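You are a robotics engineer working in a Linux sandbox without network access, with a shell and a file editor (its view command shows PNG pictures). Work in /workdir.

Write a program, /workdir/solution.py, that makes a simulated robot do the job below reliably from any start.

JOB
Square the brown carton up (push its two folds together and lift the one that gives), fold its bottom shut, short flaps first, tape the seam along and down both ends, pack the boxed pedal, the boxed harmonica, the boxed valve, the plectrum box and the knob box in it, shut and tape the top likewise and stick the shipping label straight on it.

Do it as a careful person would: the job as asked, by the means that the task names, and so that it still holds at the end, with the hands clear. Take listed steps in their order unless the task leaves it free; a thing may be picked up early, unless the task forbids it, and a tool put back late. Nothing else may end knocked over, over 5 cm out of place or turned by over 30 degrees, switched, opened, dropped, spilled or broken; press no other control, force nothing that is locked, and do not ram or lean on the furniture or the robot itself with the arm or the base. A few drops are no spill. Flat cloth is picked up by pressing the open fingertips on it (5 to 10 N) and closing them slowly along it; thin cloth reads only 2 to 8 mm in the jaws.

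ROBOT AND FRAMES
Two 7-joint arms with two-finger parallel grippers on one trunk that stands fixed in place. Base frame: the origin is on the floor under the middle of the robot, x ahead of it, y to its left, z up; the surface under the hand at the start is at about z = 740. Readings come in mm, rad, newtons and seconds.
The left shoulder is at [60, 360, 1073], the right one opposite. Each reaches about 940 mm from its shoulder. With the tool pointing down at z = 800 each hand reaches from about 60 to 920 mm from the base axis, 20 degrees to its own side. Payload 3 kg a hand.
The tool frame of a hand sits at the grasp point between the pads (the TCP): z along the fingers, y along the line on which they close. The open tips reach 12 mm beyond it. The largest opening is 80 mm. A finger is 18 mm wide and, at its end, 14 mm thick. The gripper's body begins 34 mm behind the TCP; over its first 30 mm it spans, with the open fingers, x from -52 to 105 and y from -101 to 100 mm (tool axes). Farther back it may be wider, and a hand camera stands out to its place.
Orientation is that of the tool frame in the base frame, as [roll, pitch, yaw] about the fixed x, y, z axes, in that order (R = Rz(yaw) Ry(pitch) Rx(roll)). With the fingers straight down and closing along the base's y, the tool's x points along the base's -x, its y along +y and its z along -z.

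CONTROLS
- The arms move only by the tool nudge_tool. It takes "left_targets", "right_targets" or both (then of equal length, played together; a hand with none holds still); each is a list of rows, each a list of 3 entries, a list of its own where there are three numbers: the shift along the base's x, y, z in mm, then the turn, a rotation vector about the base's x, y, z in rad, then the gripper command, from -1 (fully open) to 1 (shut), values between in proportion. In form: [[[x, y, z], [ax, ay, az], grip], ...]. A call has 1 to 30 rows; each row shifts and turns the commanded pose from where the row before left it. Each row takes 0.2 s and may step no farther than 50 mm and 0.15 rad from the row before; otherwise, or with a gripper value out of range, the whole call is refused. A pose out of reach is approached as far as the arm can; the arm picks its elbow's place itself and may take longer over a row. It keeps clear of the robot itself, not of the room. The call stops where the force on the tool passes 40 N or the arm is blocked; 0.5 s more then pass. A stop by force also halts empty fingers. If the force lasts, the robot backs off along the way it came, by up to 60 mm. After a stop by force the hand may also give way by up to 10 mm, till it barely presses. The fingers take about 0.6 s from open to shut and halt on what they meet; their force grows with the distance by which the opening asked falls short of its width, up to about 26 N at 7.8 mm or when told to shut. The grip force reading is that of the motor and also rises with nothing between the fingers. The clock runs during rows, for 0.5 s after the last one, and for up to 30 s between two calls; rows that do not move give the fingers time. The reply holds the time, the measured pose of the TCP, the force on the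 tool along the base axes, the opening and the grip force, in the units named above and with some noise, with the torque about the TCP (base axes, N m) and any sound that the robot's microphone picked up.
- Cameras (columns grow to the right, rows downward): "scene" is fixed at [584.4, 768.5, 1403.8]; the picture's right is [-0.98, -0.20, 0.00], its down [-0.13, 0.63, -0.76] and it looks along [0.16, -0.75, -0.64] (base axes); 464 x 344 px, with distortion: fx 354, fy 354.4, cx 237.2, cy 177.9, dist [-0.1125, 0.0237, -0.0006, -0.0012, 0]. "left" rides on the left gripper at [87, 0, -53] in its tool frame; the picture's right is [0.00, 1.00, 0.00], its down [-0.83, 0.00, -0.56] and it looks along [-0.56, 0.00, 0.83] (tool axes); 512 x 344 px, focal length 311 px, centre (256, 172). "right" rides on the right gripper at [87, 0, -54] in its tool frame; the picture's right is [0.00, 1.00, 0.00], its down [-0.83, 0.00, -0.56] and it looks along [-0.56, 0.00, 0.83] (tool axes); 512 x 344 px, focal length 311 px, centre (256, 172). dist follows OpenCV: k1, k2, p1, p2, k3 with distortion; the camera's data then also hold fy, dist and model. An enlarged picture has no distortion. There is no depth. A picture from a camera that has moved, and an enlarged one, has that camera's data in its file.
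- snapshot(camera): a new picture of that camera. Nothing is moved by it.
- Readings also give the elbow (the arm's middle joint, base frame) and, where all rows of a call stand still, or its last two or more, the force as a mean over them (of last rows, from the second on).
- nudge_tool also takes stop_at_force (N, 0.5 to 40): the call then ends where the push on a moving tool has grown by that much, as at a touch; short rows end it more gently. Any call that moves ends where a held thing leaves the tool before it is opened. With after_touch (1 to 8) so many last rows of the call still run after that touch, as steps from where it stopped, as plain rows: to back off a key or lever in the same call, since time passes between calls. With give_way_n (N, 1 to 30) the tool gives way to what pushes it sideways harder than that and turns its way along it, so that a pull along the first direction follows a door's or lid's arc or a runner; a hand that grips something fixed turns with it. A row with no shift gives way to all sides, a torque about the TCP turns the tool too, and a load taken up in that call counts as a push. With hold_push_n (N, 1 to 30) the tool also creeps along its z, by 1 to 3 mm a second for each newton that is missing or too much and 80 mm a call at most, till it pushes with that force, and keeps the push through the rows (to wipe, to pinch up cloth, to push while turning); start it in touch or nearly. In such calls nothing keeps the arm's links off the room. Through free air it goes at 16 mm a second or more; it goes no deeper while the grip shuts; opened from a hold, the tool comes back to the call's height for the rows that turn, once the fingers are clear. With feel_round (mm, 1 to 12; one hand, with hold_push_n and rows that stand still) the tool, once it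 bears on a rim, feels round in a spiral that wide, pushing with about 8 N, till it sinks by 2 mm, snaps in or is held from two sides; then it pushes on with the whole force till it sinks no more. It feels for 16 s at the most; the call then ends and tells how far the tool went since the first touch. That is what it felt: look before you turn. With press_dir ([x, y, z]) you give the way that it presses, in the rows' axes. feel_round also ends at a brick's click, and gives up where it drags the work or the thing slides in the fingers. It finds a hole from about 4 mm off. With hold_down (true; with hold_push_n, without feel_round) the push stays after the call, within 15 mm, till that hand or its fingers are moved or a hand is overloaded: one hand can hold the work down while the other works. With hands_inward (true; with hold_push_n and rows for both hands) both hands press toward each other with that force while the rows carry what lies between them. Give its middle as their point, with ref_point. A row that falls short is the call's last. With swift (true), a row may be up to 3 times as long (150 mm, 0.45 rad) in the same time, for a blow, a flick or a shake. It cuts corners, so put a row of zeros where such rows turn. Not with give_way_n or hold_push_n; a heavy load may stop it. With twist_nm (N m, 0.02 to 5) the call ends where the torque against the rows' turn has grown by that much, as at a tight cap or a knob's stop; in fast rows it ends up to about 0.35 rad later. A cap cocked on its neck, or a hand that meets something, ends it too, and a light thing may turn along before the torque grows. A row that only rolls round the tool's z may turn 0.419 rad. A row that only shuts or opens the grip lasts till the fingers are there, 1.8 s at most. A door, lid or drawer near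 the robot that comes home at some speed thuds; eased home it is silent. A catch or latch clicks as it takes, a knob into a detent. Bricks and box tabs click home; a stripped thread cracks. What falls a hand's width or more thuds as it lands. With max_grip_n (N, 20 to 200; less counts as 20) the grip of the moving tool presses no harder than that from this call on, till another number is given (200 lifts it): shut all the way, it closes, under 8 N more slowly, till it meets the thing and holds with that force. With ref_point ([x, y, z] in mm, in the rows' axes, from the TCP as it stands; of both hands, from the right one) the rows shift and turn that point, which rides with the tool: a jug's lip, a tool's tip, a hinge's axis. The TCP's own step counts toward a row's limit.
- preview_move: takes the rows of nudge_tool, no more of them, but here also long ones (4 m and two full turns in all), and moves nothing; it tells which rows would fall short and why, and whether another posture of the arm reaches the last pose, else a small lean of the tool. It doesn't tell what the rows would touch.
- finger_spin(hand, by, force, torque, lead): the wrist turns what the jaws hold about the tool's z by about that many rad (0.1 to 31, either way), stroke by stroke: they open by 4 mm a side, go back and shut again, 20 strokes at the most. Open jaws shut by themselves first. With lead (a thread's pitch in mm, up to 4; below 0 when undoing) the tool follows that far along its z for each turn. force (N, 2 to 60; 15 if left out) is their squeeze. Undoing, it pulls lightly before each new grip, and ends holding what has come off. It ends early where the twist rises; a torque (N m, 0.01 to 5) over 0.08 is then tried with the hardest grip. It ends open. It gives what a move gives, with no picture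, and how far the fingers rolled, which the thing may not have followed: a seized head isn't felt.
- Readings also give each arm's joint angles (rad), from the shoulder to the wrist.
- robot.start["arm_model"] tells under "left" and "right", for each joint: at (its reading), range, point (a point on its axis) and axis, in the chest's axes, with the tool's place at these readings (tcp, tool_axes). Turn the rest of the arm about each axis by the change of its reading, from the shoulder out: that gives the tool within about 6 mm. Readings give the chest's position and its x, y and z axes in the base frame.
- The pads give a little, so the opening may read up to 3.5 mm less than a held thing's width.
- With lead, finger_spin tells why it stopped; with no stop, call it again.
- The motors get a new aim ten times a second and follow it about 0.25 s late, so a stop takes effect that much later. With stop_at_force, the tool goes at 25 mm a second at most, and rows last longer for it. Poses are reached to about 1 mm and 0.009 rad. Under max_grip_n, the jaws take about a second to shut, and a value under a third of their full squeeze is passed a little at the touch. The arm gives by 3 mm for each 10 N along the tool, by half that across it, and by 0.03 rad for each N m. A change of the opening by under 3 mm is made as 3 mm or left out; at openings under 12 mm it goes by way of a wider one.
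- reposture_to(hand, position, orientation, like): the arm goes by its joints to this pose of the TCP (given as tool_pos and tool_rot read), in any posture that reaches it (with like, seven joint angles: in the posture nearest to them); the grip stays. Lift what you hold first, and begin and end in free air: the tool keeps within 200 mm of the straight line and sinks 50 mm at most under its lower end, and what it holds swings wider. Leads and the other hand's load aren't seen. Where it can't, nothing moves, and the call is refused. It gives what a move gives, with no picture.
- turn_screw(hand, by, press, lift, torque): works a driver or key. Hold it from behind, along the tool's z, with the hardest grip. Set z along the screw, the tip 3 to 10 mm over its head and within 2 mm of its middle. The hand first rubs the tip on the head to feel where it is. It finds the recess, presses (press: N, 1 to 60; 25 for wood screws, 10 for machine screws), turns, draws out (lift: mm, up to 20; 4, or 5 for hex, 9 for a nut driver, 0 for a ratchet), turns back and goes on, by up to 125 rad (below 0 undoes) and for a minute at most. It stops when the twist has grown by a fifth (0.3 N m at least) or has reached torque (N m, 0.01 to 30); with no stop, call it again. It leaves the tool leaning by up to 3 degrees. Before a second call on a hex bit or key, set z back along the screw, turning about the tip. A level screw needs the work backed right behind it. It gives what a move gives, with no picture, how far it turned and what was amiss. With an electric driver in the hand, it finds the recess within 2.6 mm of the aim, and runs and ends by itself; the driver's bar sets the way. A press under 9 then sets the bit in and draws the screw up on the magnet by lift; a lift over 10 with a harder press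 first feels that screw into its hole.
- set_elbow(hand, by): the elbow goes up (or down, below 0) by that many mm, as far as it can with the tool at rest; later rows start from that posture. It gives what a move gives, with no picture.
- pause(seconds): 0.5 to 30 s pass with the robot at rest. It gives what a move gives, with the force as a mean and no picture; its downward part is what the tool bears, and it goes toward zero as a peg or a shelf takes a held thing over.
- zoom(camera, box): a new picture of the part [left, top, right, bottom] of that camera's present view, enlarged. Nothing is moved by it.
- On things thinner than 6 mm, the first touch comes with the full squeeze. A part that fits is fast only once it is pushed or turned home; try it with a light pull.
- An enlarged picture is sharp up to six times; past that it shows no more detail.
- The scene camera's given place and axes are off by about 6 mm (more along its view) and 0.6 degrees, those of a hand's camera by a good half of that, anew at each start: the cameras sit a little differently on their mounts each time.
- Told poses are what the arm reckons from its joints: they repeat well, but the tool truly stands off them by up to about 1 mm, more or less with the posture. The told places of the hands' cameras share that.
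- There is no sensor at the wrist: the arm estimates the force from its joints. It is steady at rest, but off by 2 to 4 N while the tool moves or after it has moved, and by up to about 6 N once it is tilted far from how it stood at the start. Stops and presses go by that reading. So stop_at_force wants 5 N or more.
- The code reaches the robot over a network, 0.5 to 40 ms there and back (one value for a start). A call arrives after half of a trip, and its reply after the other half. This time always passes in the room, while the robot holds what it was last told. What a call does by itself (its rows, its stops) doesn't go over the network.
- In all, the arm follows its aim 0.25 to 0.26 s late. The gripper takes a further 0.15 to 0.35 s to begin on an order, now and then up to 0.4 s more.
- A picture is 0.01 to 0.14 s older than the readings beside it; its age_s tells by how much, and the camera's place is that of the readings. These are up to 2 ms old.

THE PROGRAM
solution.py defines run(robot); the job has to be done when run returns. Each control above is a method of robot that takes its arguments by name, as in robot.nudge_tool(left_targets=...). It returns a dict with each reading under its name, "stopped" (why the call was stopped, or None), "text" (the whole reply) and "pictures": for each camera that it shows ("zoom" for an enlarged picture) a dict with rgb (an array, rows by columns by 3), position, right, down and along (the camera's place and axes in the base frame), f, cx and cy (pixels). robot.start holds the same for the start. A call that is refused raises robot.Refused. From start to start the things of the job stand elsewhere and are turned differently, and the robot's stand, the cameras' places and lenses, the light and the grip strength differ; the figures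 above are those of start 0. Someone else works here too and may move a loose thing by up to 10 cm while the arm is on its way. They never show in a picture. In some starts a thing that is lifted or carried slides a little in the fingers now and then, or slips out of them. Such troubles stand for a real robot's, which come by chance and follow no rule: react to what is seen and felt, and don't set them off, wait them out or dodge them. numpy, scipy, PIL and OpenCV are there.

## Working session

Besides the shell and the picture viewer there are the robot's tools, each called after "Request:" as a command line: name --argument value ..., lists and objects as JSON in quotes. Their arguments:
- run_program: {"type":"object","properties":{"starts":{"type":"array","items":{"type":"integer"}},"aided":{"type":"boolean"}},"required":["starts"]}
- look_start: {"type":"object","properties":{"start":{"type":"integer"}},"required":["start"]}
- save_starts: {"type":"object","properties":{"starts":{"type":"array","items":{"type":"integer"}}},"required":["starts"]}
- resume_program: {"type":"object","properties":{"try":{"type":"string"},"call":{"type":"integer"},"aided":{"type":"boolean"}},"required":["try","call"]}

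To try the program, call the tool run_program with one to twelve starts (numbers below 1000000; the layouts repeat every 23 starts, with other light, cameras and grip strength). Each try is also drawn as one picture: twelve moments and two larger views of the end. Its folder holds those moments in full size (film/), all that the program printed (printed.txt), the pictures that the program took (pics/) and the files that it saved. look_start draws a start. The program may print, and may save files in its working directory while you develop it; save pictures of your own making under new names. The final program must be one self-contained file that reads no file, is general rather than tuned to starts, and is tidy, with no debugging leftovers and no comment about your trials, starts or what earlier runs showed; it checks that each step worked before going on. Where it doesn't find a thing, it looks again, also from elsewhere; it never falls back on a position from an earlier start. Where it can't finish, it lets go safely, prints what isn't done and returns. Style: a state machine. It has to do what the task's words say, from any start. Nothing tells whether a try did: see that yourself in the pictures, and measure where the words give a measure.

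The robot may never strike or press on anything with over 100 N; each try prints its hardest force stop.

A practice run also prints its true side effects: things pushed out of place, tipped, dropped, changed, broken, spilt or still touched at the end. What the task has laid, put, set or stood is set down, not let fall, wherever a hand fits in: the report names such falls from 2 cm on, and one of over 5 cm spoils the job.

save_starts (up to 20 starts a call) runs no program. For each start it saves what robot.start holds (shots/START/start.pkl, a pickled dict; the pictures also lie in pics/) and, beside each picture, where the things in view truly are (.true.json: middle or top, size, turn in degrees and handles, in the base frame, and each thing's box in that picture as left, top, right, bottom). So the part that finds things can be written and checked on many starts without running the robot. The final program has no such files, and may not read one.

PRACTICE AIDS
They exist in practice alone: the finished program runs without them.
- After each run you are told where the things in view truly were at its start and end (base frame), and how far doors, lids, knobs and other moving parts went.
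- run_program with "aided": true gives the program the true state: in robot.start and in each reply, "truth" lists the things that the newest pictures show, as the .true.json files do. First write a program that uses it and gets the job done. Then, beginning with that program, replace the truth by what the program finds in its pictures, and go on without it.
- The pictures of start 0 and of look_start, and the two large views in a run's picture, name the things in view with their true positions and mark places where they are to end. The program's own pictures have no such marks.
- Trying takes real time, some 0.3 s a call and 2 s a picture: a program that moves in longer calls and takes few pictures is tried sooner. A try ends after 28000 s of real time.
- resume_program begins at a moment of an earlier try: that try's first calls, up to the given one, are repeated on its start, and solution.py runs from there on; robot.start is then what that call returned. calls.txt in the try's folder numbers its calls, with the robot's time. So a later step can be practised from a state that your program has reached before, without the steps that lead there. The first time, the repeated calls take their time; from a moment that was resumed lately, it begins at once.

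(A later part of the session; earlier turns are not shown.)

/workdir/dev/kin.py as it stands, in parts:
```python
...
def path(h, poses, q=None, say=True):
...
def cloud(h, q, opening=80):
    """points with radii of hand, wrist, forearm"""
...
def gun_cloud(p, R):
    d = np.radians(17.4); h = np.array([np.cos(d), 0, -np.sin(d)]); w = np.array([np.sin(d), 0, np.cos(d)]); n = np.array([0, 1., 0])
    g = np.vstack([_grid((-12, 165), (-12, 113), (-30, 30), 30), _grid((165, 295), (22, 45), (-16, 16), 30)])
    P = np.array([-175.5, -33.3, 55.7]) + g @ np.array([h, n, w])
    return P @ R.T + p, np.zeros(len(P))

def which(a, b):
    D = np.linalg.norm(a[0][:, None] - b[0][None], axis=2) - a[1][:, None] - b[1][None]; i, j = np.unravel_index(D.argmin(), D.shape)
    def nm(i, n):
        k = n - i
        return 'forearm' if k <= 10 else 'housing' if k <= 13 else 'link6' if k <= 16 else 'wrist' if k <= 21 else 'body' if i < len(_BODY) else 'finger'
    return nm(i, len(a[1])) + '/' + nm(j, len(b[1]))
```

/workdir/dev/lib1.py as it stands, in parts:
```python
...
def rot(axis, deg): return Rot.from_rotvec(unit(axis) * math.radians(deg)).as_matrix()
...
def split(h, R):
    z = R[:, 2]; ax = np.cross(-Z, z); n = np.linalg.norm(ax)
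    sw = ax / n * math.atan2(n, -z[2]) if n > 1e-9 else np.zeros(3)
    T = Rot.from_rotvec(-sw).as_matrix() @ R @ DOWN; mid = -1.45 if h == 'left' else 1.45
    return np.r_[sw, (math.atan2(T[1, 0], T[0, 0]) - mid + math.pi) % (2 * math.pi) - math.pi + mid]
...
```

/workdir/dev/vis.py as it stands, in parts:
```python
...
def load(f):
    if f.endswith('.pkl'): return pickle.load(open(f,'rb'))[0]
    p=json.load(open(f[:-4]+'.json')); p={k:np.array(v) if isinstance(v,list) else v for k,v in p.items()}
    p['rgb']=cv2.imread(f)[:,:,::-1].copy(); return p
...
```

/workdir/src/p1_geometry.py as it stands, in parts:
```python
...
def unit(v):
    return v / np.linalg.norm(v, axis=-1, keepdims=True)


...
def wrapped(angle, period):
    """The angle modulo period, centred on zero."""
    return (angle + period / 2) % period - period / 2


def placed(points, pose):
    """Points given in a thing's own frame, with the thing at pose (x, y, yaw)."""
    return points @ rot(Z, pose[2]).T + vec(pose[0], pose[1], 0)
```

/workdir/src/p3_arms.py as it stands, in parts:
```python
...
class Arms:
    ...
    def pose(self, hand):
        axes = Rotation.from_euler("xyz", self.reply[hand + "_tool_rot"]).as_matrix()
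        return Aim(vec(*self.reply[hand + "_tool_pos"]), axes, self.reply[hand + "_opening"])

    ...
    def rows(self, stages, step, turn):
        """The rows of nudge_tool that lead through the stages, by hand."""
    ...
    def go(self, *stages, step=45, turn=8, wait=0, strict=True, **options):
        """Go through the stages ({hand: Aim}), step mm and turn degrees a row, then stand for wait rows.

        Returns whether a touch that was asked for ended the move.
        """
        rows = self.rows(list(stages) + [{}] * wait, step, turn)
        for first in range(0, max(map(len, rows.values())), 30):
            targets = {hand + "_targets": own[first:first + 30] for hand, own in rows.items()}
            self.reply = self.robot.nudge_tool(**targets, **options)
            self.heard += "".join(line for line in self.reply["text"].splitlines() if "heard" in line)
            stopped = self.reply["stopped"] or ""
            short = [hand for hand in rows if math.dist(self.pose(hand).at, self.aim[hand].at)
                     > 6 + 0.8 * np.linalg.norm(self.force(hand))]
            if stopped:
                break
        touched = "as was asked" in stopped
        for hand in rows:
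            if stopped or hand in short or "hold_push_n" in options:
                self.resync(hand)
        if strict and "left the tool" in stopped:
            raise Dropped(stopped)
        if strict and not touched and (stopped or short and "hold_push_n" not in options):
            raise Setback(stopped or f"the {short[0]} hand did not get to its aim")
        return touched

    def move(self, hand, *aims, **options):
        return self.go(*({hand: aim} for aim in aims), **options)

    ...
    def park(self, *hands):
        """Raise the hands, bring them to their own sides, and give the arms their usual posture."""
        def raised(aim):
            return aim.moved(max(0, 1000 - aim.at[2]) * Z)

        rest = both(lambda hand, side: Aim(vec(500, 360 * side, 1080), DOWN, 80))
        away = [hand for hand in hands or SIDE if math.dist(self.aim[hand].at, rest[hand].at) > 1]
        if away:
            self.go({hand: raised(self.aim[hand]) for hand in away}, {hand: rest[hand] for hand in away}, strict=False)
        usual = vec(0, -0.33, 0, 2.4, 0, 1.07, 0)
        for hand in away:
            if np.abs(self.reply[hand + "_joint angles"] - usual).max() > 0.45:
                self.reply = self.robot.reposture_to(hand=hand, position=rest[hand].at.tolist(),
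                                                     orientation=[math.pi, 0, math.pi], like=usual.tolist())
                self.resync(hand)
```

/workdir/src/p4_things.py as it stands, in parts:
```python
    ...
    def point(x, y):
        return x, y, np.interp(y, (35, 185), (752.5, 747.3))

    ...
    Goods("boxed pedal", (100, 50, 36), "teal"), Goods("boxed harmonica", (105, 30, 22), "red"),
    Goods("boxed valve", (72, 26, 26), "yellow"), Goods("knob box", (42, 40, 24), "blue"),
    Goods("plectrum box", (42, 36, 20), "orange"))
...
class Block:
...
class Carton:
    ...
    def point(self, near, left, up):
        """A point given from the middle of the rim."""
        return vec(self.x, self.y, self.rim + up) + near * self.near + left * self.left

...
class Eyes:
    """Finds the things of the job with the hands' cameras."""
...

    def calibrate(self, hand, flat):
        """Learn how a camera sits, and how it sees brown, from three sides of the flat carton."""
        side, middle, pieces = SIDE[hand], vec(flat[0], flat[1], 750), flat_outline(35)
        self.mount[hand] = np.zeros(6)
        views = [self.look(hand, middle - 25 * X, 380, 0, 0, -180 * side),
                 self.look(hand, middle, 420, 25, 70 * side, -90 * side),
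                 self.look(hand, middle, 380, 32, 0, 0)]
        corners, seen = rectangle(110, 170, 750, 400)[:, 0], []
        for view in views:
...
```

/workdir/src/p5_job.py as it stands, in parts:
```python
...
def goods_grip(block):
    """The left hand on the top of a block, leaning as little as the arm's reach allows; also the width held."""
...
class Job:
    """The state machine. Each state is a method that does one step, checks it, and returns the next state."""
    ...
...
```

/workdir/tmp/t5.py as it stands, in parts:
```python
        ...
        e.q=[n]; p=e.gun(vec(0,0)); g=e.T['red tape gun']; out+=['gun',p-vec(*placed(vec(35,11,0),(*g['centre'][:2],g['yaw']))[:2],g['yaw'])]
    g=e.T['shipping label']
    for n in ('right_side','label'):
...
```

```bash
            return self.overbend
        self.done("square the carton")
        return self.stand

    # ------------------------------------------------------------------------ turning the carton

    def tumble(self, half, spin, point, yaw, goal, goal_yaw, height):
        """Clamp the carton at point, tip it a quarter turn away from the robot, and set that point down at goal."""
        def hands(where, turn, gap=-4.5):
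            return clamping(where, turn, half + gap, spin)

        arms, first, last = self.arms, rot(Z, yaw), rot(Z, goal_yaw) @ rot(Y, 90)
        if arms.aim["right"].at[2] > 1000:
            arms.go(hands(point + 160 * Z, first, 45))
        arms.go(hands(point, first, 22), step=25)
        loose = arms.force("left") - arms.force("right")
        arms.go(hands(point, first), step=4, wait=2)
        if (arms.force("left") - arms.force("right") - loose) @ first @ Y < 6:
            arms.go(hands(point, first, 30), hands(point + 160 * Z, first, 45), step=20)
            raise Setback("the carton is not between the hands")
        middle = vec((point[0] + goal[0]) / 2, goal[1], height)
        arms.go(hands(point + 12 * Z, first), hands(vec(*point[:2], height), first), hands(middle, np.eye(3)),
                step=10, turn=2.3)
        arms.go(*(hands(middle, rot(Y, angle)) for angle in range(10, 91, 10)), turn=4)
        arms.go(hands(goal + 30 * Z, last), hands(goal, last), step=8, turn=2.3)
        arms.go(hands(goal, last, 22), step=6)
        return hands(goal + 190 * Z, last, 45)

    def stand(self):
        """Stand the carton on its upper flaps, so that its bottom is up."""
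        carton = self.carton
        self.arms.park()
        point = vec(carton.x, carton.y, TABLE + 118) + 15 * carton.near - 39.5 * sind(carton.skew) * carton.left
        x = self.edge + 150
        self.arms.go(self.tumble(113.5, 35, point, carton.yaw, vec(x + 39.5, carton.y, TABLE + 140.5), 0, 930))
        self.carton = Carton(x, carton.y, -90, "bottom up")
        return self.turn

    def turn(self):
        """Carry the carton by one short flap to its work place, with the seam toward the robot."""
        arms, carton, goal = self.arms, self.see_carton(), self.work_place("bottom up")
        if math.dist((carton.x, carton.y), (goal.x, goal.y)) < 12 and abs(carton.yaw - goal.yaw) < 3.5:
            return self.spread_long

        def pinching(share, lift, opening=None):
            x, y, yaw = np.add((1 - share) * vec(carton.x, carton.y, carton.yaw), share * vec(goal.x, goal.y, goal.yaw))
            now = replace(carton, x=x, y=y, yaw=yaw)
            return Aim(now.on_flap(now.near, carton.flaps[0], 55, 0) + lift * Z, frame(-Z, x=now.left), opening)

        arms.move("left", pinching(0, 90, 44), pinching(0, 45))
        if arms.move("left", pinching(0, 0), step=5, stop_at_force=8) or not 0.8 < arms.grip("left", 0) < 8:
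            arms.grip("left", 44)
            raise Setback("the short flap is not between the fingers")
        arms.move("left", pinching(0, 8), *(pinching(share, 12) for share in np.linspace(0, 1, 12)), pinching(1, 0), step=10)
        arms.grip("left", 30)
        arms.shift("left", 80 * Z)
        self.carton = replace(goal, flaps=carton.flaps)
        return self.turn

    def turn_upright(self):
        """Tip the carton over its far end, and once more, onto its taped bottom."""
        carton, goal = self.see_carton(), self.work_place("upright")
        self.arms.park()
        x = goal.x + 35
        self.tumble(78.5, 45, carton.point(30, 0, -37), carton.yaw, vec(x, goal.y, TABLE + 143), 0, 952)
        self.arms.go(self.tumble(78.5, 80, vec(x - 49.5, goal.y, TABLE + 158.5), 0,
                                 goal.point(-45, 0, -15.5), goal.yaw, 935))
        self.carton = goal
        self.see_carton()
        self.done("turn the carton upright")
        return self.spread_long

    # ------------------------------------------------------------------------ flaps

    def spread(self, axis, angles, farthest, axes_at):
        """Bend two opposite flaps outward, both at once so that the carton stays where it is."""
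        arms, carton = self.arms, self.carton

        def hands(angle):
            def aim(hand, side):
                outward = side * axis
                return touching(hand, carton.on_flap(outward, angle, 62, -2),
                                -outward * cosd(angle) - Z * sind(angle), axes_at(hand, outward, angle))
            return both(aim)

        first = max(angles) + 8
        if first > 30:
            self.pry_open(axis, angles)
            first = 12
        else:
            arms.go(shifted(hands(first), lambda side: 70 * Z + 130 * side * carton.left), raised(hands(first), 60))
            arms.go(hands(first), step=20)
        arms.go(*map(hands, np.linspace(first, farthest, 10)), step=8)
        arms.pause(12)
        arms.go(raised(hands(farthest * 0.62), 20), step=15)
        arms.go(raised(hands(farthest * 0.62), 90), step=20)
        arms.go(shifted(hands(farthest * 0.62), lambda side: 130 * Z + 150 * side * carton.left))

    def pry_open(self, axis, angles):
        raise Setback("the flaps are folded")

    def spread_long(self):
        carton = self.see_carton()
        if max(carton.flaps[2:]) < -28:
            return self.spread_short if self.end == "top" and len(self.packed) < len(GOODS) else self.fold_short
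        self.arms.park("left")
        self.spread(carton.left, carton.flaps[2:], -95, lambda hand, outward, angle: pointing(-outward, 7, outward))
        self.carton = replace(carton, flaps=carton.flaps[:2] + (-45, -45))
        return self.spread_long

    def spread_short(self):
        carton = self.see_carton()
        if max(carton.flaps[:2]) < -32:
            return self.pick

        def axes_at(hand, outward, angle):
            lean = np.interp(angle, (-40, 4), (0, 0.14)) * (hand == "left")
            return frame(-Z - lean * outward - 0.36 * SIDE[hand] * carton.left, x=outward)

        self.arms.park("left")
        self.spread(carton.near, carton.flaps[:2], -68, axes_at)
        self.carton = replace(carton, flaps=(-40, -40) + carton.flaps[2:])
        return self.spread_short

    def folding(self, axis, angle, radius, leans):
        """Both hands on the outside of two opposite flaps; spread flaps are taken by their free edges."""
        def aim(hand, side):
            outward = side * axis
            axes = pointing(-outward, leans[hand], outward)
            if angle < 0:
                return touching(hand, self.carton.on_flap(outward, angle, 75, 2) - 20 * Z, outward, axes)
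            return touching(hand, self.carton.on_flap(outward, angle, radius, 2),
                            outward * cosd(angle) + Z * sind(angle), axes)
        return both(aim)

    def fold_short(self):
        """Bend the short flaps well past level, so that they spring back to lie under the long ones."""
        arms, carton = self.arms, self.carton

        def hands(angle):
            return self.folding(carton.near, angle, np.interp(angle, (40, 100, 146), (55, 31, 29)),
                                {"left": np.interp(angle, (-14, 0, 60), (0, 8, 22)),
                                 "right": np.interp(angle, (-14, 0, 60), (0, 5, 10))})

        first = min(carton.flaps[:2]) - 6
        outside = shifted(hands(first), lambda side: 8 * side * carton.near)
        arms.park("left")
        arms.go(shifted(outside, lambda side: 80 * Z + 120 * side * carton.left), raised(outside, 70))
        arms.go(outside, step=20)
        arms.go(*map(hands, np.linspace(first, 146, math.ceil((146 - first) / 10) + 1)), step=6)
        for _ in range(3):
            arms.go({hand: arms.aim[hand].moved(aim.at - arms.pose(hand).at) for hand, aim in hands(146).items()},
                    step=3, wait=5)
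        arms.pause(18)
        arms.go(raised(hands(130), 110), step=15)
        arms.go(shifted(hands(130), lambda side: 140 * Z + 150 * side * carton.left))
        if min(self.see_carton(flaps=(88, 88) + carton.flaps[2:]).flaps[:2]) < 83:
            return self.fold_short
        return self.fold_long

    def fold_long(self):
        arms, carton = self.arms, self.carton

        def hands(angle):
            share = np.clip(angle / 60, 0, 1)
            stage = self.folding(carton.left, angle, np.interp(angle, (20, 88), (55, 40)), dict.fromkeys(SIDE, 15 * share))
            return shifted(stage, lambda side: 22 * side * share * carton.near)

        first = min(carton.flaps[2:]) - 8
        outside = shifted(hands(first), lambda side: 10 * side * carton.left)
        arms.park("left")
        arms.go(raised(outside, 90))
        arms.go(outside, step=20)
        for angles in (np.linspace(first, max(first, 35), 9), np.linspace(max(first, 35), 88, 8)):
            arms.go(*map(hands, angles), step=7)
            if max(math.dist(arms.pose(hand).at, arms.aim[hand].at) for hand in SIDE) > 11:
                arms.go(raised(hands(angles[0]), 30), step=15)
                raise Setback("the long flaps catch on the short ones")
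        arms.pause(12)
        arms.go(shifted(hands(88), lambda side: 100 * Z + 25 * side * carton.left), step=15)
        if min(self.see_carton(flaps=(90, 90, 52, 52)).flaps[2:]) < 40:
            return self.fold_long
        self.done(f"fold the {self.end}")
        return self.take_gun

    # ------------------------------------------------------------------------ tape

    def holds_gun(self):
        return self.arms.aim["right"].opening == 0 and 17 < self.arms.pose("right").opening < 30

    def clear_of_feeder(self, aim):
        """Whether the body of the right hand keeps off the label's feeder."""
        body = aim.at + vec(*itertools.product((-24, 0, 24), (-103, -80, -60), (-34, -50, -65))) @ aim.axes.T
        over = (body - vec(*self.label[:2], 0)) @ rot(Z, self.label[2])
        return not np.any((body[:, 2] < LABEL_LEVEL + 6) & (np.abs(over[:, 1]) < 66) & (np.abs(over[:, 0] - 15) < 78))

    def grasp_gun(self, grip):
        arms = self.arms
        arms.move("right", grip.backed(110), replace(grip.backed(60), opening=80), step=30)
        if not self.eyes.gun_lies_at(self.gun):
            raise Setback("the tape gun has been moved")
        arms.move("right", grip.backed(50), wait=3)
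        if arms.move("right", grip, step=5, stop_at_force=8) or not 19 < arms.grip("right", 0) < 27:
            arms.grip("right", 50)
            raise Setback("the gun's handle is not between the fingers")

    def release_gun(self, grip):
        arms = self.arms
        arms.move("right", replace(grip, opening=0).moved(25 * Z), step=25)
        arms.move("right", replace(grip, opening=0).moved(-8 * Z), step=3, stop_at_force=8)
        arms.grip("right", 50)
        arms.move("right", grip.backed(120), step=25)

    def tidy_gun(self):
        """See that the gun lies at its place, and far enough from the feeder to be taken there."""
        self.arms.park("left")
        self.gun = self.eyes.gun(self.gun)
        shifts = sorted((vec(x, y, 0) for x in range(-36, 1, 4) for y in range(0, 37, 4) if math.hypot(x, y) < 40),
                        key=np.linalg.norm)
        goal = next((self.gun_home + shift for shift in shifts if self.clear_of_feeder(gun_grip(self.gun_home + shift))),
                    self.gun_home)
        wanted = f"tape the {self.end}" in self.to_do
        astray = math.dist(self.gun[:2], goal[:2]) > 20 or abs(wrapped(self.gun[2] - goal[2], 360)) > 12
        if not astray and (self.clear_of_feeder(gun_grip(self.gun)) or not wanted):
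            return self.take_gun if wanted else self.after_tape()
        roll = next((roll for roll in range(0, 25, 4) if self.clear_of_feeder(gun_grip(self.gun, roll=roll))), 24)
        self.grasp_gun(gun_grip(self.gun, roll=roll))
        lift = 12 if math.dist(self.gun[:2], goal[:2]) < 60 else 260
        self.arms.move("right", *(replace(gun_grip(pose, roll=roll), opening=0).moved(lift * Z) for pose in (self.gun, goal)),
                       step=15, turn=4)
        self.gun = goal
        self.release_gun(gun_grip(goal, roll=roll))
        return self.tidy_gun

    def gun_at(self, near, up, slope, left=0):
        """The right hand such that the roller is at this point from the carton's top, the gun rising at slope."""
        axes = rot(Z, self.carton.yaw) @ rot(Y, slope - 90) @ frame(Y, x=Z) @ rot(Y, -GUN_SLANT)
        return Aim(self.carton.point(near, left, up + 1.5) - axes @ self.roller, axes, 0)

    def gun_ready(self):
        return self.gun_at(-40, 1000 - self.carton.rim - 60, 90, -250)

    def take_gun(self):
        arms = self.arms
        arms.park("left")
        self.gun = self.eyes.gun(self.gun)
        grip = gun_grip(self.gun)
        if not self.clear_of_feeder(grip) or abs(self.gun[2]) > 35:
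            return self.tidy_gun
        self.grasp_gun(grip)
        self.roller = ROLLER
        arms.shift("right", 90 * Z, step=15)
        arms.shift("right", 210 * Z)
        arms.move("right", self.gun_ready())
        return self.tape

    def feel(self, aim_at, values, normal, force):
        """Step the roller through the values until a surface pushes back with this force; returns that value."""
        arms = self.arms
        arms.move("right", aim_at(values[0]), step=4, wait=3)
        rest, opening = arms.force("right"), arms.pose("right").opening
        for value in values[1:]:
            arms.move("right", aim_at(value), wait=2)
            if (arms.force("right") - rest) @ normal >= force or arms.pose("right").opening > opening + 0.5:
                return value
        raise Setback("the roller does not meet the carton")

    def tape(self):
        """Hold the long flaps shut with the left hand; roll the tape up the far end, along the seam and down the near end."""
        arms, carton, gun = self.arms, self.carton, self.gun_at
        arms.move("left", Aim(carton.point(60, 0, 125), pointing(-carton.near, 12, carton.near), 60),
                  Aim(carton.point(60, 0, 72)))
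        arms.move("left", Aim(carton.point(60, 0, 17)), Aim(carton.point(60, 0, 9)), step=4)
        arms.hold_down("left", 24)
        if arms.pose("left").at[2] > carton.rim + 20:
            raise Setback("the long flaps do not come down level")

        arms.move("right", gun(-145, -20, 90, -170), gun(-145, -62, 90, -120), gun(-145, -62, 90))
        far = self.feel(lambda near: gun(near, -62, 90), [-131, *np.arange(-124, -105, 1.5)], -carton.near, 4.5)
        arms.move("right", gun(far, -4, 90), step=5)
        arms.move("right", gun(far - 6, 8, 90), gun(-118, 22, 90), gun(-103, 26, 90), step=4)
        top = self.feel(lambda up: gun(-103, up, 90), [22, *np.arange(19, 0, -1.5)], Z, 7)
        self.roller = self.roller - (top - 8.8) * vec(cosd(GUN_SLANT), 0, -sind(GUN_SLANT))
        arms.move("right", gun(-50, 8.5, 85), step=5)

        arms.lift_off("left")
        arms.move("left", Aim(carton.point(60, 130, 80)), Aim(carton.point(-20, 130, 70), pointing(-carton.left, 38, carton.left), 0),
                  Aim(carton.point(-20, 64, 35)), Aim(carton.point(-20, 62, 19)), step=30)
        arms.hold_down("left", 22, press_dir=[0, 0, -1])
        arms.move("right", gun(30, 7.5, 55), gun(90, 3.5, 27), gun(106, 3.5, 25), step=6)
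        arms.move("right", gun(108, 13, 25), *(gun(113.5 + 19 * sind(angle), 15 * cosd(angle), 25) for angle in (0, 30, 60, 90)),
                  gun(134, -8, 25), step=4)
        near = self.feel(lambda near: gun(near, -8, 25), [130, *np.arange(127, 108, -1.5)], carton.near, 5.5)
        arms.move("right", gun(near, -72, 25), step=5)

        arms.heard = ""
        arms.move("right", gun(near + 8, -74, 40), gun(near + 25, -74, 48), gun(205, -72, 48), step=5, turn=3)
        for pull in range(220, 290, 15):
            arms.move("right", gun(pull, -72, 48), step=5)
            if "snap" in arms.heard:
                break
        arms.lift_off("left")
        arms.park("left")
        arms.move("right", gun(200, 60, 60))
        return self.return_gun

    def return_gun(self):
        arms = self.arms
        grip = gun_grip(self.gun)
        grip = grip.moved(grip.axes @ (ROLLER - self.roller))
        height = max(0, self.gun_ready().at[2] - 40 - arms.aim["right"].at[2])
        arms.move("right", arms.aim["right"].moved(height * Z),
                  arms.aim["right"].moved(height * Z - 200 * self.carton.left * (arms.aim["right"].at[1] > self.carton.y - 150)),
                  self.gun_ready(), replace(grip, opening=0).moved(300 * Z))
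        self.release_gun(grip)
        arms.park("right")
        return self.check_tape

    def check_tape(self):
        carton = self.see_carton(flaps=(90, 90, 90, 90))
        if min(carton.flaps[2:]) > 84 and min(self.eyes.tape_cover(carton)) > 0.7:
            self.done(f"tape the {self.end}")
        return self.tidy_gun

    def after_tape(self):
        return self.take_label if self.end == "top" else self.turn_upright

    # ------------------------------------------------------------------------ packing

    def holds(self, block):
        """Whether a block lies within the carton's walls."""
        offset = block.centre - self.carton.point(0, 0, 0)
        return abs(offset @ self.carton.near) < 105 and abs(offset @ self.carton.left) < 70 and offset[2] < 0

    def pick(self):
        """Find the next item; take it, unless it is in the carton already."""
        arms = self.arms
        item = next((item for item in GOODS if item not in self.packed), None)
        if not item:
            self.see_carton()
            return self.fold_short
        block = self.eyes.goods(item, self.places + [vec(*self.board[:2], 770), self.carton.point(0, 0, -50)])
        if self.holds(block):
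            self.packed[item], self.places = block, []
            self.done(f"pack the {item.name}")
            return self.pick
        block = block.resting_on((BOARD_LEVEL, TABLE))
        grip, width = goods_grip(block)
        self.places = [block.centre]
        arms.move("left", replace(grip, opening=80).backed(120), replace(grip, opening=80).backed(45), step=30)
        if not self.eyes.lies_at(item, block):
            raise Setback(f"the {item.name} has been moved")
        arms.move("left", grip.backed(25), wait=4)
        if arms.move("left", grip, step=5, stop_at_force=8) or abs(arms.grip("left", 0) - width + 1) > 4:
            arms.grip("left", grip.opening)
            raise Setback(f"the {item.name} is not between the fingers")
        self.held = item, block, grip
        return self.stow

    def resting_place(self, item, width, length):
        """Where (near, left) an item can lie safely on those before it, the height of what bears it, and that by the fingers."""
        carton = self.carton

        def heights(near, left, half_near, half_left):
            grid = vec(*itertools.product(np.linspace(-half_near, half_near, 13), np.linspace(-half_left, half_left, 13)))
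            spots = carton.point(near, left, 0) + grid @ vec(carton.near, carton.left)
            levels = [np.where(block.hides(spots * vec(1, 1, 0), spots + 100 * Z), block.top(), 0) for block in self.packed.values()]
            return grid.astype(np.float32), np.max(levels + [np.full(len(grid), TABLE + 7.5)], axis=0)

        def cost(place):
            grid, levels = heights(*place, width / 2, length / 2)
            margin = cv2.pointPolygonTest(cv2.convexHull(grid[levels > levels.max() - 6]), (0, 0), True)
            return math.dist(place, wanted) + 4 * max(0, 8 - margin) + 2 * max(0, levels.max() + item.size[2] - storey)

        middle = (self.packed[PEDAL].centre - carton.point(0, 0, 0)) @ carton.near if self.packed else 0
        near, left, storey = PACKING[item]
        wanted = np.clip(middle, -8, 8) + near, left
        place = min(itertools.product(range(-20, 21), range(left - 4, left + 5, 4)), key=cost)
        return place, heights(*place, width / 2, length / 2)[1].max(), heights(*place, width / 2 + 20, 12)[1].max()

    def stow(self):
        arms, carton = self.arms, self.carton
        item, block, grip = self.held
        width = grip.opening - 14
        (near, left), bed, beside = self.resting_place(item, width, block.size[0] + block.size[1] - width)
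        level = max(bed + block.size[2] - (block.top() - grip.at[2]), beside + 15, 777)

        def inside(share, z):
            return Aim(carton.point(near * share, left, z - carton.rim),
                       rot(carton.left, np.clip(0.6 * near, -10, 7)) @ pointing(carton.left, 18, carton.left))

        self.places = [carton.point(0, 0, -50), block.centre]
        arms.shift("left", 30 * Z, step=10)
        arms.move("left", Aim(vec(min(grip.at[0], 750), grip.at[1], 960)), inside(0, 960), inside(0.5, 875), step=25)
        arms.move("left", inside(1, level + 14), step=10)
        arms.move("left", inside(1, level - 2), step=3, stop_at_force=6)
        arms.grip("left", width + 10)
        self.held = None
        arms.move("left", inside(0.5, 875), step=10)
        arms.move("left", inside(0, 960))
        return self.pick

    def put_back(self):
        arms, (_, block, grip) = self.arms, self.held
        holding = replace(grip, opening=0)
        arms.move("left", Aim(vec(*arms.aim["left"].at[:2], 960)), Aim(vec(min(grip.at[0], 750), grip.at[1], 960)),
                  holding.moved(25 * Z), step=25)
        arms.move("left", holding.moved(-5 * Z), step=3, stop_at_force=6)
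        arms.grip("left", grip.opening)
        self.held, self.places = None, [block.centre]
        arms.move("left", grip.backed(120))
        return self.spread_long

    # ------------------------------------------------------------------------ label

    def take_label(self):
        arms = self.arms
        self.see_carton()
        arms.park("left")
        self.label = self.eyes.label(self.label, 300)
        forward = rot(Z, self.label[2]) @ X
        grip = label_grip(vec(*self.label[:2], LABEL_LEVEL + 14) - 33 * forward, forward, 45)
        arms.move("right", replace(grip, opening=66).moved(90 * Z - 50 * forward), grip.moved(-50 * forward))
        arms.move("right", grip, step=10)
        arms.grip("right", 0)
        arms.move("right", grip.moved(20 * Z - 5 * forward), grip.moved(60 * Z - 10 * forward), grip.moved(130 * Z - 20 * forward), step=6)
        return self.stick_label

    def stick_label(self):
        """Lay the label down from its far end on, and hold it there while the fingers let go of its near end."""
        arms, carton = self.arms, self.carton

        def laying(near, up, pitch):
            return label_grip(carton.point(near + 4.5, LABEL_ASIDE, up + 1.75), -carton.near, pitch)

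        def holding(near, up):
            return touching("left", carton.point(near, LABEL_ASIDE + 12, up + 1.75), Z, pointing(-carton.left, 55, carton.left))

        arms.move("right", laying(45, 135, 45), step=25)
        arms.move("right", laying(5, 92, 35), step=10, wait=3)
        arms.move("right", laying(5, 68, 35), laying(14, 56, 40), laying(24, 38, 47), laying(28, 16, 55), step=4, wait=2)
        arms.move("left", holding(-50, 100).moved(140 * carton.left), holding(-38, 30))
        arms.move("left", holding(-38, -3), holding(-38, 8), holding(-8, 8), holding(-8, -3), step=4, wait=2)
        arms.move("right", replace(laying(28, 19, 55), opening=14), wait=4)
        arms.move("right", laying(55, 35, 55), step=4)
        arms.move("right", laying(100, 90, 55), step=8)
        arms.lift_off("left")
        arms.park()
        return self.press_label

    def press_label(self):
        arms, carton = self.arms, self.carton
        self.label = self.eyes.stuck_label(carton)
        turn = rot(Z, self.label[2])
        spots = [Aim(placed(vec(along, across, carton.rim + 14), self.label), turn @ pointing(-Y, 8, Y), 0)
                 for along in (44, 0, -44) for across in (20, -20)]
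        arms.move("left", spots[0].moved(80 * Z))
        arms.move("left", *(spot.moved(lift * Z) for spot in spots for lift in (12, -3, -3, 12)), step=5)
        self.label = self.eyes.stuck_label(carton)
        if abs(wrapped(self.label[2] - carton.yaw, 180)) < 6:
            self.done("stick the label on")
        return None


def run(robot):
    Job(robot).run()
E
python3 - <<'E'
s=open('/workdir/src/p4_things.py').read()
s=s.replace("LABEL_LEVEL = 815.0\n","BOARD_LEVEL = 746.0\nLABEL_LEVEL = 815.0\nLABEL_ASIDE = 36.0                      # of the stuck label's middle from the seam\n")
s=s.replace('''    Goods("plectrum box", (42, 36, 20), "orange"))
''','''    Goods("plectrum box", (42, 36, 20), "orange"))

# The goods are stacked in the middle, where the hand fits in and no flap sweeps: toward the near end, to the left, top.
PACKING = {PEDAL: (-1, 10, 790), HARMONICA: (-14, 10, 812), VALVE: (15, 10, 816),
           KNOBS: (0, -12, 838), PLECTRUMS: (0, 33, 838)}
''')
s=s.replace('''    def hides(self, points, eye):''','''    def resting_on(self, levels):
        """The block laid flat on the nearest of the levels, if it all but lies there."""
        z = min((level + self.size[2] / 2 for level in levels), key=lambda z: abs(z - self.centre[2] - 2))
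        if abs(z - self.centre[2]) > 8 or self.axes[2, 2] < cosd(12):
            return self
        return Block(vec(*self.centre[:2], z), frame(Z, x=self.axes[:, 0]), self.size)

    def hides(self, points, eye):''')
s=s.replace('''    def label(self, guess, distance):''','''    def gun_lies_at(self, pose):
        """Whether the right camera, from where it is, shows the gun's hub in its place."""
        view = self.snap("right")
        hub = view.project(placed(circle(0, 0, 794, 36.5, 16)[:, 0], pose))
        return any(overlap(hull, hub) > 0.6 for hull in self.patches("right", view, "red"))

    def label(self, guess, distance):''')
s=s.replace('''    def carton(self, guess):''','''    def stuck_label(self, carton):
        """Pose of the label on the shut carton."""
        outline, guess = rectangle(57, 38, carton.rim + 2, 25), vec(*carton.point(0, LABEL_ASIDE, 0)[:2], carton.yaw)
        for tilt, bearing in ((10, 90), (30, 0)):
            view = self.look("left", vec(*guess[:2], carton.rim), 280, tilt, bearing, -90)
            pose, support = self.fit([view], outline, search(view, outline, guess, 30, 15)[1])
            if support > 0.5:
                return pose
        raise Setback("the label is not to be seen on the carton")

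    def carton(self, guess):''')
s=s.replace('''    def likely(self, view, item, place):''','''    def lies_at(self, item, block):
        """Whether the left camera, from where it is, shows an item in its place."""
        view = self.snap("left")
        corners = view.project(block.corners())
        return any(overlap(hull, pixels) > 0.7 for hull in self.patches("left", view, item.colour)
                   for pixels in (corners, corners[1::2]))

    def likely(self, view, item, place):''')
s=s.replace("""            if support > 0.6:
                return pose
        raise Setback("the label is not to be seen on its feeder")""","""            if support > 0.45:
                return pose
        raise Setback("the label is not to be seen on its feeder")""")
s=s.replace("for skew in range(-12, 40, 2))","for skew in round(carton.skew) + np.arange(-20, 21, 2))")
open('/workdir/src/p4_things.py','w').write(s)
E
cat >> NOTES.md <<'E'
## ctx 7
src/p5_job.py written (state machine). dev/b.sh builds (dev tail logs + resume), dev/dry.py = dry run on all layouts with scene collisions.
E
python3 -c "
import pickle; L=pickle.load(open('/workdir/dev/layouts.pkl','rb')); print(L[0]['label feeder'], L[0]['goods board'], L[0]['red tape gun'], L[0]['boxed pedal'], sep='\n')"; cat tmp/gaps.py | head -30
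```

```text
{'name': 'label feeder', 'centre': [800.0, -450.0, 777.0], 'size': [120.0, 118.0, 75.0], 'yaw': -90.0, 'tilt': 0, 'foot_top_z': [740.0, 815.0]}
{'name': 'goods board', 'centre': [765.0, 295.0, 744.0], 'size': [170.0, 310.0, 9.0], 'yaw': -90.0, 'tilt': 0, 'foot_top_z': [740.0, 749.0], 'box': [138, 68, 286, 255]}
{'name': 'red tape gun', 'centre': [770.0, -290.0, 769.0], 'size': [307.0, 125.0, 58.0], 'yaw': 0.0, 'tilt': 0, 'foot_top_z': [740.0, 798.0], 'handles': [[676.0, -307.0, 769.0]]}
{'name': 'boxed pedal', 'centre': [875.0, 295.0, 764.0], 'size': [100.0, 50.0, 36.0], 'yaw': -90.0, 'tilt': 0, 'foot_top_z': [746.0, 782.0], 'box': [189, 223, 256, 262]}
import pickle,numpy as np
L=pickle.load(open('dev/layouts.pkl','rb'))
def R(a): a=np.radians(a); return np.array([[np.cos(a),-np.sin(a)],[np.sin(a),np.cos(a)]])
def boxd(P,c,yaw,half):
    d=np.abs((P-c)@R(yaw))-half; return np.linalg.norm(np.maximum(d,0),axis=-1)+np.minimum(d.max(-1),0)
for s in range(23):
    l=L[s]; c=l['brown carton']; o=np.array(c['centre'][:2]); Q=R(c['yaw']+90); B,A=Q[:,0],Q[:,1]
    out='%2d yaw %4d'%(s,c['yaw']+90)
    if 'goods board' in l:
        g=l['goods board']; out+=' L'+''.join('%4d'%boxd(o+111*A+b*B,np.array(g['centre'][:2]),g['yaw'],np.array([85,155])) for b in (-30,0,30))
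    else: out+=' '*14
    if 'red tape gun' in l:
        g=l['red tape gun']; G=R(g['yaw']); gc=np.array(g['centre'][:2]); roll=gc+G@[40,11]
        out+='  R'+''.join('%4d'%min(np.linalg.norm(o-261*A+b*B-roll)-55,boxd(o-261*A+b*B,gc+G@[-87,-14],g['yaw'],np.array([65,11]))) for b in (-40,-20,0,20,40))
        out+='  grip x %d'%(gc+G@[-42,-17])[0]
        if 'label feeder' in l: f=l['label feeder']; out+='  feeder rel %s %d'%(((np.array(f['centre'][:2])-gc)@G).round(),f['yaw']+90)
    out+='  '+' '.join('%s(%d,%d,%d)'%(n.split()[-1][:3] if n.startswith('boxed') else n[:3],*l[n]['centre'][:2],l[n]['yaw']) for n in ('boxed pedal','knob box') if n in l)
    print(out)
```

```bash
cd /workdir; cat > dev/dry.py <<'E'
"""dry run of src/ on layouts: python3 dev/dry.py 0 3 12"""
import sys, pickle, glob, builtins
sys.path.insert(0,'/workdir/dev'); import kin
for f in sorted(glob.glob('/workdir/src/p*.py')): exec(compile(open(f).read(),f,'exec'))
L=pickle.load(open('/workdir/dev/layouts.pkl','rb'))
class Fake:
    class Refused(Exception): pass
    def __init__(s, st, T, edge):
        s.start=st; s.q={h:np.array(st[h+'_joint angles']) for h in SIDE}; s.n=s.t=s.pics=0; s.T=T; s.edge=edge; s.state=''; s.worst={}
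        s.cmd={h:kin.fk(h,s.q[h])[:2] for h in SIDE}; s.open={h:80 for h in SIDE}; s.width={h:0 for h in SIDE}; s.gone=set()
    def rep(s, stopped=None):
        s.n+=1; r=dict(time_s=s.t,stopped=stopped,text='heard: snap'); d=abs(s.cmd['left'][0][1]-s.cmd['right'][0][1])/2
        for h in SIDE:
            p,R=s.cmd[h]; f=max(0,(135 if s.state=='stand' else 100)-d)*SIDE[h]*(s.state in('stand','turn_upright'))
            r.update({h+'_tool_pos':p.tolist(),h+'_tool_rot':Rotation.from_matrix(R).as_euler('xyz').tolist(),h+'_force':[0,f,0],h+'_opening':max(s.open[h],s.width[h]) if s.open[h]<1 else s.open[h],h+'_joint angles':s.q[h].round(2).tolist()})
        return r
    def flag(s,k,bad,msg):
        fr=sys._getframe(2)
        while fr and (not fr.f_code.co_filename.endswith(('p5_job.py','p4_things.py')) or fr.f_code.co_name in('look','snap')): fr=fr.f_back
        k=(s.state,k)
        if bad>0 and bad>s.worst.get(k,(0,))[0]: s.worst[k]=(bad,'L%d %s'%(fr.f_lineno if fr else 0,msg))
    def boxes(s):
        B=[('table',vec(s.edge+400,0,700),0,(800,3000,80)),('poster',vec(s.edge+475,0,900),0,(100,600,320))]
        for n,t in s.T.items():
            if n in s.gone: continue
            if 'box' in n or n in('goods board','label feeder'): B.append((n,vec(*t['centre']),t['yaw'],t['size']))
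        if 'gun' not in s.gone:
            g=s.gun; B+=[('roll',placed(vec(0,0,767),g),g[2]+a,(108,40,54)) for a in(0,45,90,135)]+[('handle',placed(vec(-120,-27,769),g),g[2],(135,22,32)),('nose',placed(vec(70,-45,767),g),g[2],(100,55,54))]
        return B
    def nudge_tool(s,left_targets=None,right_targets=None,**kw):
        B=s.boxes()
        for i in range(len(left_targets or right_targets)):
            for h,rows in(('left',left_targets),('right',right_targets)):
                if not rows: continue
                d,rv,g=rows[i]; assert np.linalg.norm(d)<=50 and np.linalg.norm(rv)<=.15,(s.state,d,rv)
                p,R=s.cmd[h]; s.cmd[h]=(p+d,Rotation.from_rotvec(rv).as_matrix()@R); s.open[h]=40*(1-g)
                s.q[h],e,a=kin.ik(h,*s.cmd[h],s.q[h]); pt=kin.fk(h,s.q[h])[3]; sw=np.linalg.norm(pt[4]-pt[0])
                lo,hi=np.array(kin._M[h]['range']).T; m=np.minimum(s.q[h]-lo,hi-s.q[h])
                s.flag(h,max(e-1,a-1,(sw-705)/5,(.05-m.min())*20),'%s %s err %.0f/%.0f SW %.0f j%d %.2f'%(h[0],s.cmd[h][0].round(),e,a,sw,m.argmin()+1,m.min()))
            c={h:kin.cloud(h,s.q[h],s.open[h]) for h in SIDE}
            if math.dist(s.cmd['left'][0],s.cmd['right'][0])<450:
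                g=kin.gap(c['left'],c['right']); s.flag('gap',42-g,'hands %.0f %s'%(g,kin.which(c['left'],c['right']) if g<42 else ''))
            if 'gun' in s.gone:
                c['gun']=kin.gun_cloud(*s.cmd['right']); g=kin.gap(c['left'],c['gun']); s.flag('gungap',15-g,'left-gun %.0f'%g)
            for h,(P,r) in c.items():
                if P[:,2].min()>900 and P[:,0].max()<s.edge+370: continue
                if h!='gun': k=np.r_[np.arange(len(kin._BODY)),np.arange(len(P)-21,len(P))]; P,r=P[k],r[k]
                for n,cen,yaw,size in B:
                    if h=='gun' and n=='table': continue
                    d=np.abs((P-cen)@rot(Z,yaw))-vec(*size)/2; d=(np.linalg.norm(np.maximum(d,0),axis=1)+np.minimum(d.max(1),0)-r); s.flag(h+n,3-d.min(),'%s-%s %.0f'%(h,n,d.min()))
        s.t+=.5+.2*len(left_targets or right_targets)
        return s.rep('as was asked' if 'stop_at_force' in kw and s.state in('align','overbend') else None)
    def reposture_to(s,hand,position,orientation,like=None):
        s.cmd[hand]=(np.array(position),Rotation.from_euler('xyz',orientation).as_matrix()); s.q[hand],e,a=kin.ik(hand,*s.cmd[hand],like,it=100); s.rp=getattr(s,'rp',0)+1; return s.rep()
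    def pause(s,seconds): s.t+=seconds; return s.rep()
class Done(Exception): pass
class Stub(Eyes):
    def snap(s,hand): s.arms.robot.pics+=1
    def look(s,*a):
        Eyes.look(s,*a); s.left-=1
        if s.left==0: raise Done
    def upto(s,n,name,*a):
        s.left=n
        try: getattr(Eyes,name)(s,*a)
        except Done: pass
        s.left=-1
    def flat(s,guess):
        s.upto(1,'flat',guess); r=s.arms.robot; c=r.T['brown carton']
        return (guess if getattr(r,'aligned',0) else vec(*placed(vec(0,-75,0),(*c['centre'][:2],c['yaw']+90))[:2],c['yaw']+90)),None
    def calibrate(s,hand,flat): s.upto(3,'calibrate',hand,flat); return flat
    def table_edge(s,*a): return s.arms.robot.edge
    def board(s,flat): s.upto(1,'board',flat); g=s.arms.robot.T['goods board']; return vec(*g['centre'][:2],wrapped(g['yaw']+90,180))
    def gun(s,guess): s.upto(1,'gun',guess); return s.arms.robot.gun
    def label(s,guess,d): s.upto(1,'label',guess,d); g=s.arms.robot.T['shipping label']; return vec(*g['centre'][:2],g['yaw']+90)
    def gun_lies_at(s,pose): s.arms.robot.width['right']=21.8; return True
    def lies_at(s,item,block): s.arms.robot.width['left']=goods_grip(block)[1]; return True
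    def carton(s,guess): s.upto(2,'carton',guess); s.arms.robot.width['left']=3; return guess
    def stuck_label(s,c): s.upto(1,'stuck_label',c); return vec(*c.point(0,36,0)[:2],c.yaw)
    def tape_cover(s,c): s.upto(2,'tape_cover',c); return 1,1,1
    def goods(s,item,places):
        r=s.arms.robot; g=r.T[item.name]; b=r.put[item.name] if item.name in r.gone else Block(vec(*g['centre']),rot(Z,g['yaw']),item.size)
        s.upto(1,'goods',item,places); Eyes.look(s,'left',b.centre,230 if b.centre[2]<775 else 260,18,90,-90); return b
class J(Job):
    def feel(s,aim_at,values,normal,force):
        v={4.5:-115,7:8.8,5.5:120}[force]; s.arms.move('right',aim_at(values[0]),aim_at(v)); s.arms.robot.n+=6; return v
    def grasp_gun(s,grip): Job.grasp_gun(s,grip); s.arms.robot.gone.add('gun')
    def release_gun(s,grip): Job.release_gun(s,grip); r=s.arms.robot; r.gone.discard('gun'); r.gun=s.gun
    def stow(s):
        item,block,grip=s.held; r=s.arms.robot; r.gone.add(item.name); w=grip.opening-14; (n,l),bed,_=s.resting_place(item,w,block.size[0]+block.size[1]-w)
        r.put[item.name]=Block(s.carton.point(n,l,bed+item.size[2]/2-s.carton.rim),rot(Z,s.carton.yaw+90*(w==item.size[1])),item.size); r.log.append('%d,%d'%(n,l)); return Job.stow(s)
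for a in sys.argv[1:]:
    i=int(a); T=dict(L[i]); st=pickle.load(open(f'/workdir/shots/{i}/start.pkl','rb')); lab=T['shipping label']
    T.setdefault('red tape gun',dict(centre=[700,lab['centre'][1]+165],yaw=0)); v=T['boxed valve']; p=T['boxed pedal']; d=unit(vec(*v['centre'][:2])-p['centre'][:2])
    T.setdefault('goods board',dict(centre=[*(vec(*p['centre'][:2])+110*d),744],yaw=v['yaw'],size=[170,310,9]))
    T['label feeder']=dict(centre=placed(vec(26,0,777.5),(*lab['centre'][:2],lab['yaw']+90)),yaw=lab['yaw'],size=[120,118,75])
    edge=560 if max(T['brown carton']['centre'][0],T['red tape gun']['centre'][0])>738 else 510
    r=Fake(st,T,edge); g=T['red tape gun']; r.gun=vec(*placed(vec(35,11,0),(*g['centre'][:2],g['yaw']))[:2],g['yaw']); r.put={}; r.log=[]
    j=J(r); j.eyes=Stub(j.arms); state=j.survey; k=0
    while state and k<70:
        r.state=state.__name__; k+=1; r.log+=[r.state] if r.state in('align',) else []; g0=r.gun; state=state()
        if r.state=='align': r.aligned=1
        if r.gun is not g0 and r.state=='tidy_gun': r.log.append('shift%s'%(r.gun-g0).round())
    print('==',i,'edge',edge,'calls',r.n,'pics',r.pics,'t %.0f'%r.t,'rep',getattr(r,'rp',0),'flat',j.flat.round(),*r.log,j.to_do or '')
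    for (s_,k_),(b,m) in r.worst.items(): print('   ',s_,m)
E
time python3 dev/dry.py 0 12 2>&1 | cut -c1-200
```

```text
== 0 edge 560 calls 445 pics 86 t 1200 rep 10 flat [735. -30.   0.] align align shift[ 0. 28.  0.] -1,10 -15,10 14,10 -1,-12 -1,33 
    overbend L239 l [534.  42. 865.] err 0/0 SW 452 j7 0.00
    overbend L242 left-table -2
    stand L273 l [735. 167. 930.] err 55/22 SW 541 j2 0.00
    stand L273 r [735. -78. 930.] err 47/19 SW 558 j2 0.00
    spread_long L341 hands 26 body/body
    fold_short L397 r [ 810.  -36. 1051.] err 0/0 SW 709 j4 0.71
    fold_short L397 hands 39 body/forearm
    fold_long L424 hands 10 body/body
    take_gun L503 r [ 713. -273. 1126.] err 41/16 SW 529 j2 0.00
    tape L527 r [ 815. -209. 1009.] err 55/21 SW 580 j2 0.00
    tape L533 left-gun -29
    tape L535 hands 18 wrist/body
    return_gun L561 r [ 713. -273. 1126.] err 41/16 SW 529 j2 0.00
    turn_upright L273 l [677.  66. 935.] err 41/17 SW 514 j2 0.00
    turn_upright L275 r [ 691. -134.  828.] err 48/19 SW 516 j2 0.00
    pick L335 hands 32 wrist/body
    check_tape L369 l [ 816.   92. 1051.] err 0/0 SW 706 j4 0.75
    stick_label L692 hands 5 body/body
== 12 edge 510 calls 444 pics 86 t 1199 rep 10 flat [ 675. -128.    0.] align align shift[-24.   0.   0.] -1,10 -15,10 14,10 -1,-12 -1,33 
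    survey L234 hands 35 body/body
    align L221 hands 30 body/body
    overbend L239 l [485. -93. 820.] err 0/0 SW 475 j7 0.00
    overbend L242 left-table -2
    stand L273 l [680.  70. 930.] err 40/16 SW 520 j2 0.00
    stand L273 r [ 680. -175.  930.] err 50/20 SW 497 j2 0.00
    spread_long L341 hands 26 body/body
    fold_short L397 r [ 796.  -46. 1050.] err 0/0 SW 711 j4 0.68
    fold_short L397 hands 40 body/forearm
    fold_long L424 hands 10 body/body
    take_gun L503 r [ 698. -284. 1126.] err 41/16 SW 518 j2 0.00
    tape L527 r [ 813. -220. 1009.] err 56/22 SW 577 j2 0.00
    tape L533 left-gun -29
    tape L533 gun-poster -17
    tape L535 hands 18 wrist/body
    return_gun L561 r [ 569. -246. 1110.] err 63/20 SW 393 j6 0.00
    check_tape L369 l [ 808.   84. 1125.] err 0/0 SW 708 j2 0.71
    turn_upright L273 l [675.  55. 935.] err 40/16 SW 517 j2 0.00
    turn_upright L275 r [ 689. -145.  828.] err 49/19 SW 512 j2 0.00
    pick L335 hands 22 wrist/body
    take_label L672 r [ 635. -519.  837.] err 0/0 SW 507 j5 0.05
    stick_label L692 hands 5 body/body
real	0m57.685s
user	0m52.867s
sys	0m4.831s
```

```bash
cd /workdir; wc -l src/p5_job.py; for n in 221 234 239 242 273 275 335 341 369 397 424 503 527 533 535 561 672 692; do echo -n "$n: "; sed -n ${n}p src/p5_job.py | cut -c1-150; done; python3 -c "
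import sys; sys.path.insert(0,'dev'); import kin, numpy as np
print(np.round(kin._M['left']['range'],2).tolist())"
```

```text
715 src/p5_job.py
221: 
234:                        pointing(left, (angle - 80) / 2, -left), 0)
239:         arms.move("left", Aim(spot(-40, -190, 80), flat_hand), Aim(spot(-40, -160, 32)), Aim(spot(-40, -118, 26)))
242:         arms.shift("left", -6 * Z, step=3)
273:         arms.go(*(hands(middle, rot(Y, angle)) for angle in range(10, 91, 10)), turn=4)
275:         arms.go(hands(goal, last, 22), step=6)
335:         first = max(angles) + 8
341:             arms.go(hands(first), step=20)
369:         self.arms.park("left")
397:         arms.go(shifted(outside, lambda side: 80 * Z + 120 * side * carton.left), raised(outside, 70))
424:             arms.go(*map(hands, angles), step=7)
503:         arms.move("right", self.gun_ready())
527:         arms.move("right", gun(-145, -20, 90, -170), gun(-145, -62, 90, -120), gun(-145, -62, 90))
533:         arms.move("right", gun(-50, 8.5, 85), step=5)
535:         arms.lift_off("left")
561:         arms.move("right", arms.aim["right"].moved(height * Z),
672:         arms.move("right", replace(grip, opening=66).moved(90 * Z - 50 * forward), grip.moved(-50 * forward))
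692:         arms.move("left", holding(-38, -3), holding(-38, 8), holding(-8, 8), holding(-8, -3), step=4, wait=2)
[[-2.86, 2.86], [-1.73, 1.73], [-2.86, 2.86], [0.1, 3.04], [-2.86, 2.86], [-0.58, 3.12], [-3.65, 2.08]]
```

```bash
cd /workdir; python3 - <<'E'
s=open('dev/dry.py').read()
s=s.replace("        s.t+=.5+.2*len(left_targets or right_targets)\n","        s.t+=.5+.2*len(left_targets or right_targets)\n        if s.state in os.environ.get('Q','').split(): print(s.state,*['%s %s %s'%(h[0],s.cmd[h][0].round(),s.q[h].round(1)) for h,rows in(('left',left_targets),('right',right_targets)) if rows])\n        if s.state==os.environ.get('END'): sys.exit()\n").replace("import sys,","import os, sys,")
open('dev/dry.py','w').write(s)
E
Q="stand" END=turn python3 dev/dry.py 0 | cut -c1-170; grep -h "joint angles" -m3 -r runs/031_start0/*.txt | head; ls runs/031_start0; sed -n 1,3p runs/031_start0/calls.txt | cut -c1-300
```

```text
stand l [ 500.  360. 1080.] [ 0.2 -0.3 -0.2  2.4 -0.1  1.1  0.1]
stand l [ 720.  216. 1018.] [ 0.1  0.5 -0.2  1.8  1.6  1.5  0.2] r [ 720. -129. 1018.] [0.  0.5 0.1 1.8 1.6 1.3 0.2]
stand l [720. 193. 858.] [ 0.1  0.9 -0.2  1.7  1.6  1.5  0. ] r [ 720. -106.  858.] [0.1 0.9 0.1 1.6 1.6 1.3 0. ]
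stand l [720. 166. 858.] [ 0.2  0.8 -0.2  1.7  1.7  1.4  0. ] r [720. -79. 858.] [0.1 0.9 0.1 1.6 1.6 1.2 0. ]
stand l [735. 167. 930.] [ 0.2  0.7 -0.2  1.7  1.6  1.4  0.1] r [735. -78. 930.] [0.1 0.7 0.1 1.6 1.6 1.2 0.1]
stand l [735. 167. 930.] [ 0.1  0.8 -0.2  1.5  1.5  1.5 -0.3] r [735. -78. 930.] [ 0.1  0.8  0.1  1.5  1.5  1.3 -0.3]
stand l [735. 167. 930.] [ 0.1  0.8 -0.2  1.5  1.5  1.5 -2.4] r [735. -78. 930.] [ 0.   0.8  0.1  1.5  1.4  1.3 -2.3]
stand l [735. 167. 930.] [-0.9  1.7  1.4  1.6 -0.2  0.9 -3.6] r [735. -78. 930.] [-0.7  1.6  1.4  1.6 -0.2  0.8 -3.6]
stand l [735. 167. 930.] [-0.9  1.7  1.5  1.5 -0.3  1.1 -3.6] r [735. -78. 930.] [-0.7  1.7  1.5  1.5 -0.3  0.9 -3.6]
stand l [750. 167. 881.] [-0.8  1.7  1.5  1.4 -0.3  1.1 -3.6] r [749. -78. 881.] [-0.7  1.7  1.5  1.4 -0.3  1.  -3.6]
stand l [750. 194. 881.] [-0.9  1.7  1.5  1.4 -0.3  1.1 -3.6] r [ 749. -104.  881.] [-0.7  1.7  1.5  1.4 -0.3  1.  -3.6]
stand l [ 750.  217. 1071.] [-0.9  1.7  1.7  1.4 -0.3  1.3 -3.6] r [ 749. -127. 1071.] [-0.8  1.7  1.7  1.4 -0.3  1.1 -3.6]
calls.txt
down.pkl
down.png
end.pkl
film
film.png
free.pkl
free.png
mid.pkl
mid.png
moved.pkl
moved.png
pics
printed.txt
solution.py
t1.pkl
t1.png
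t2.pkl
t2.png
t3.pkl
t3.png
1 3.2 s nudge_tool
2 4.7 s nudge_tool
3 7.0 s nudge_tool
```

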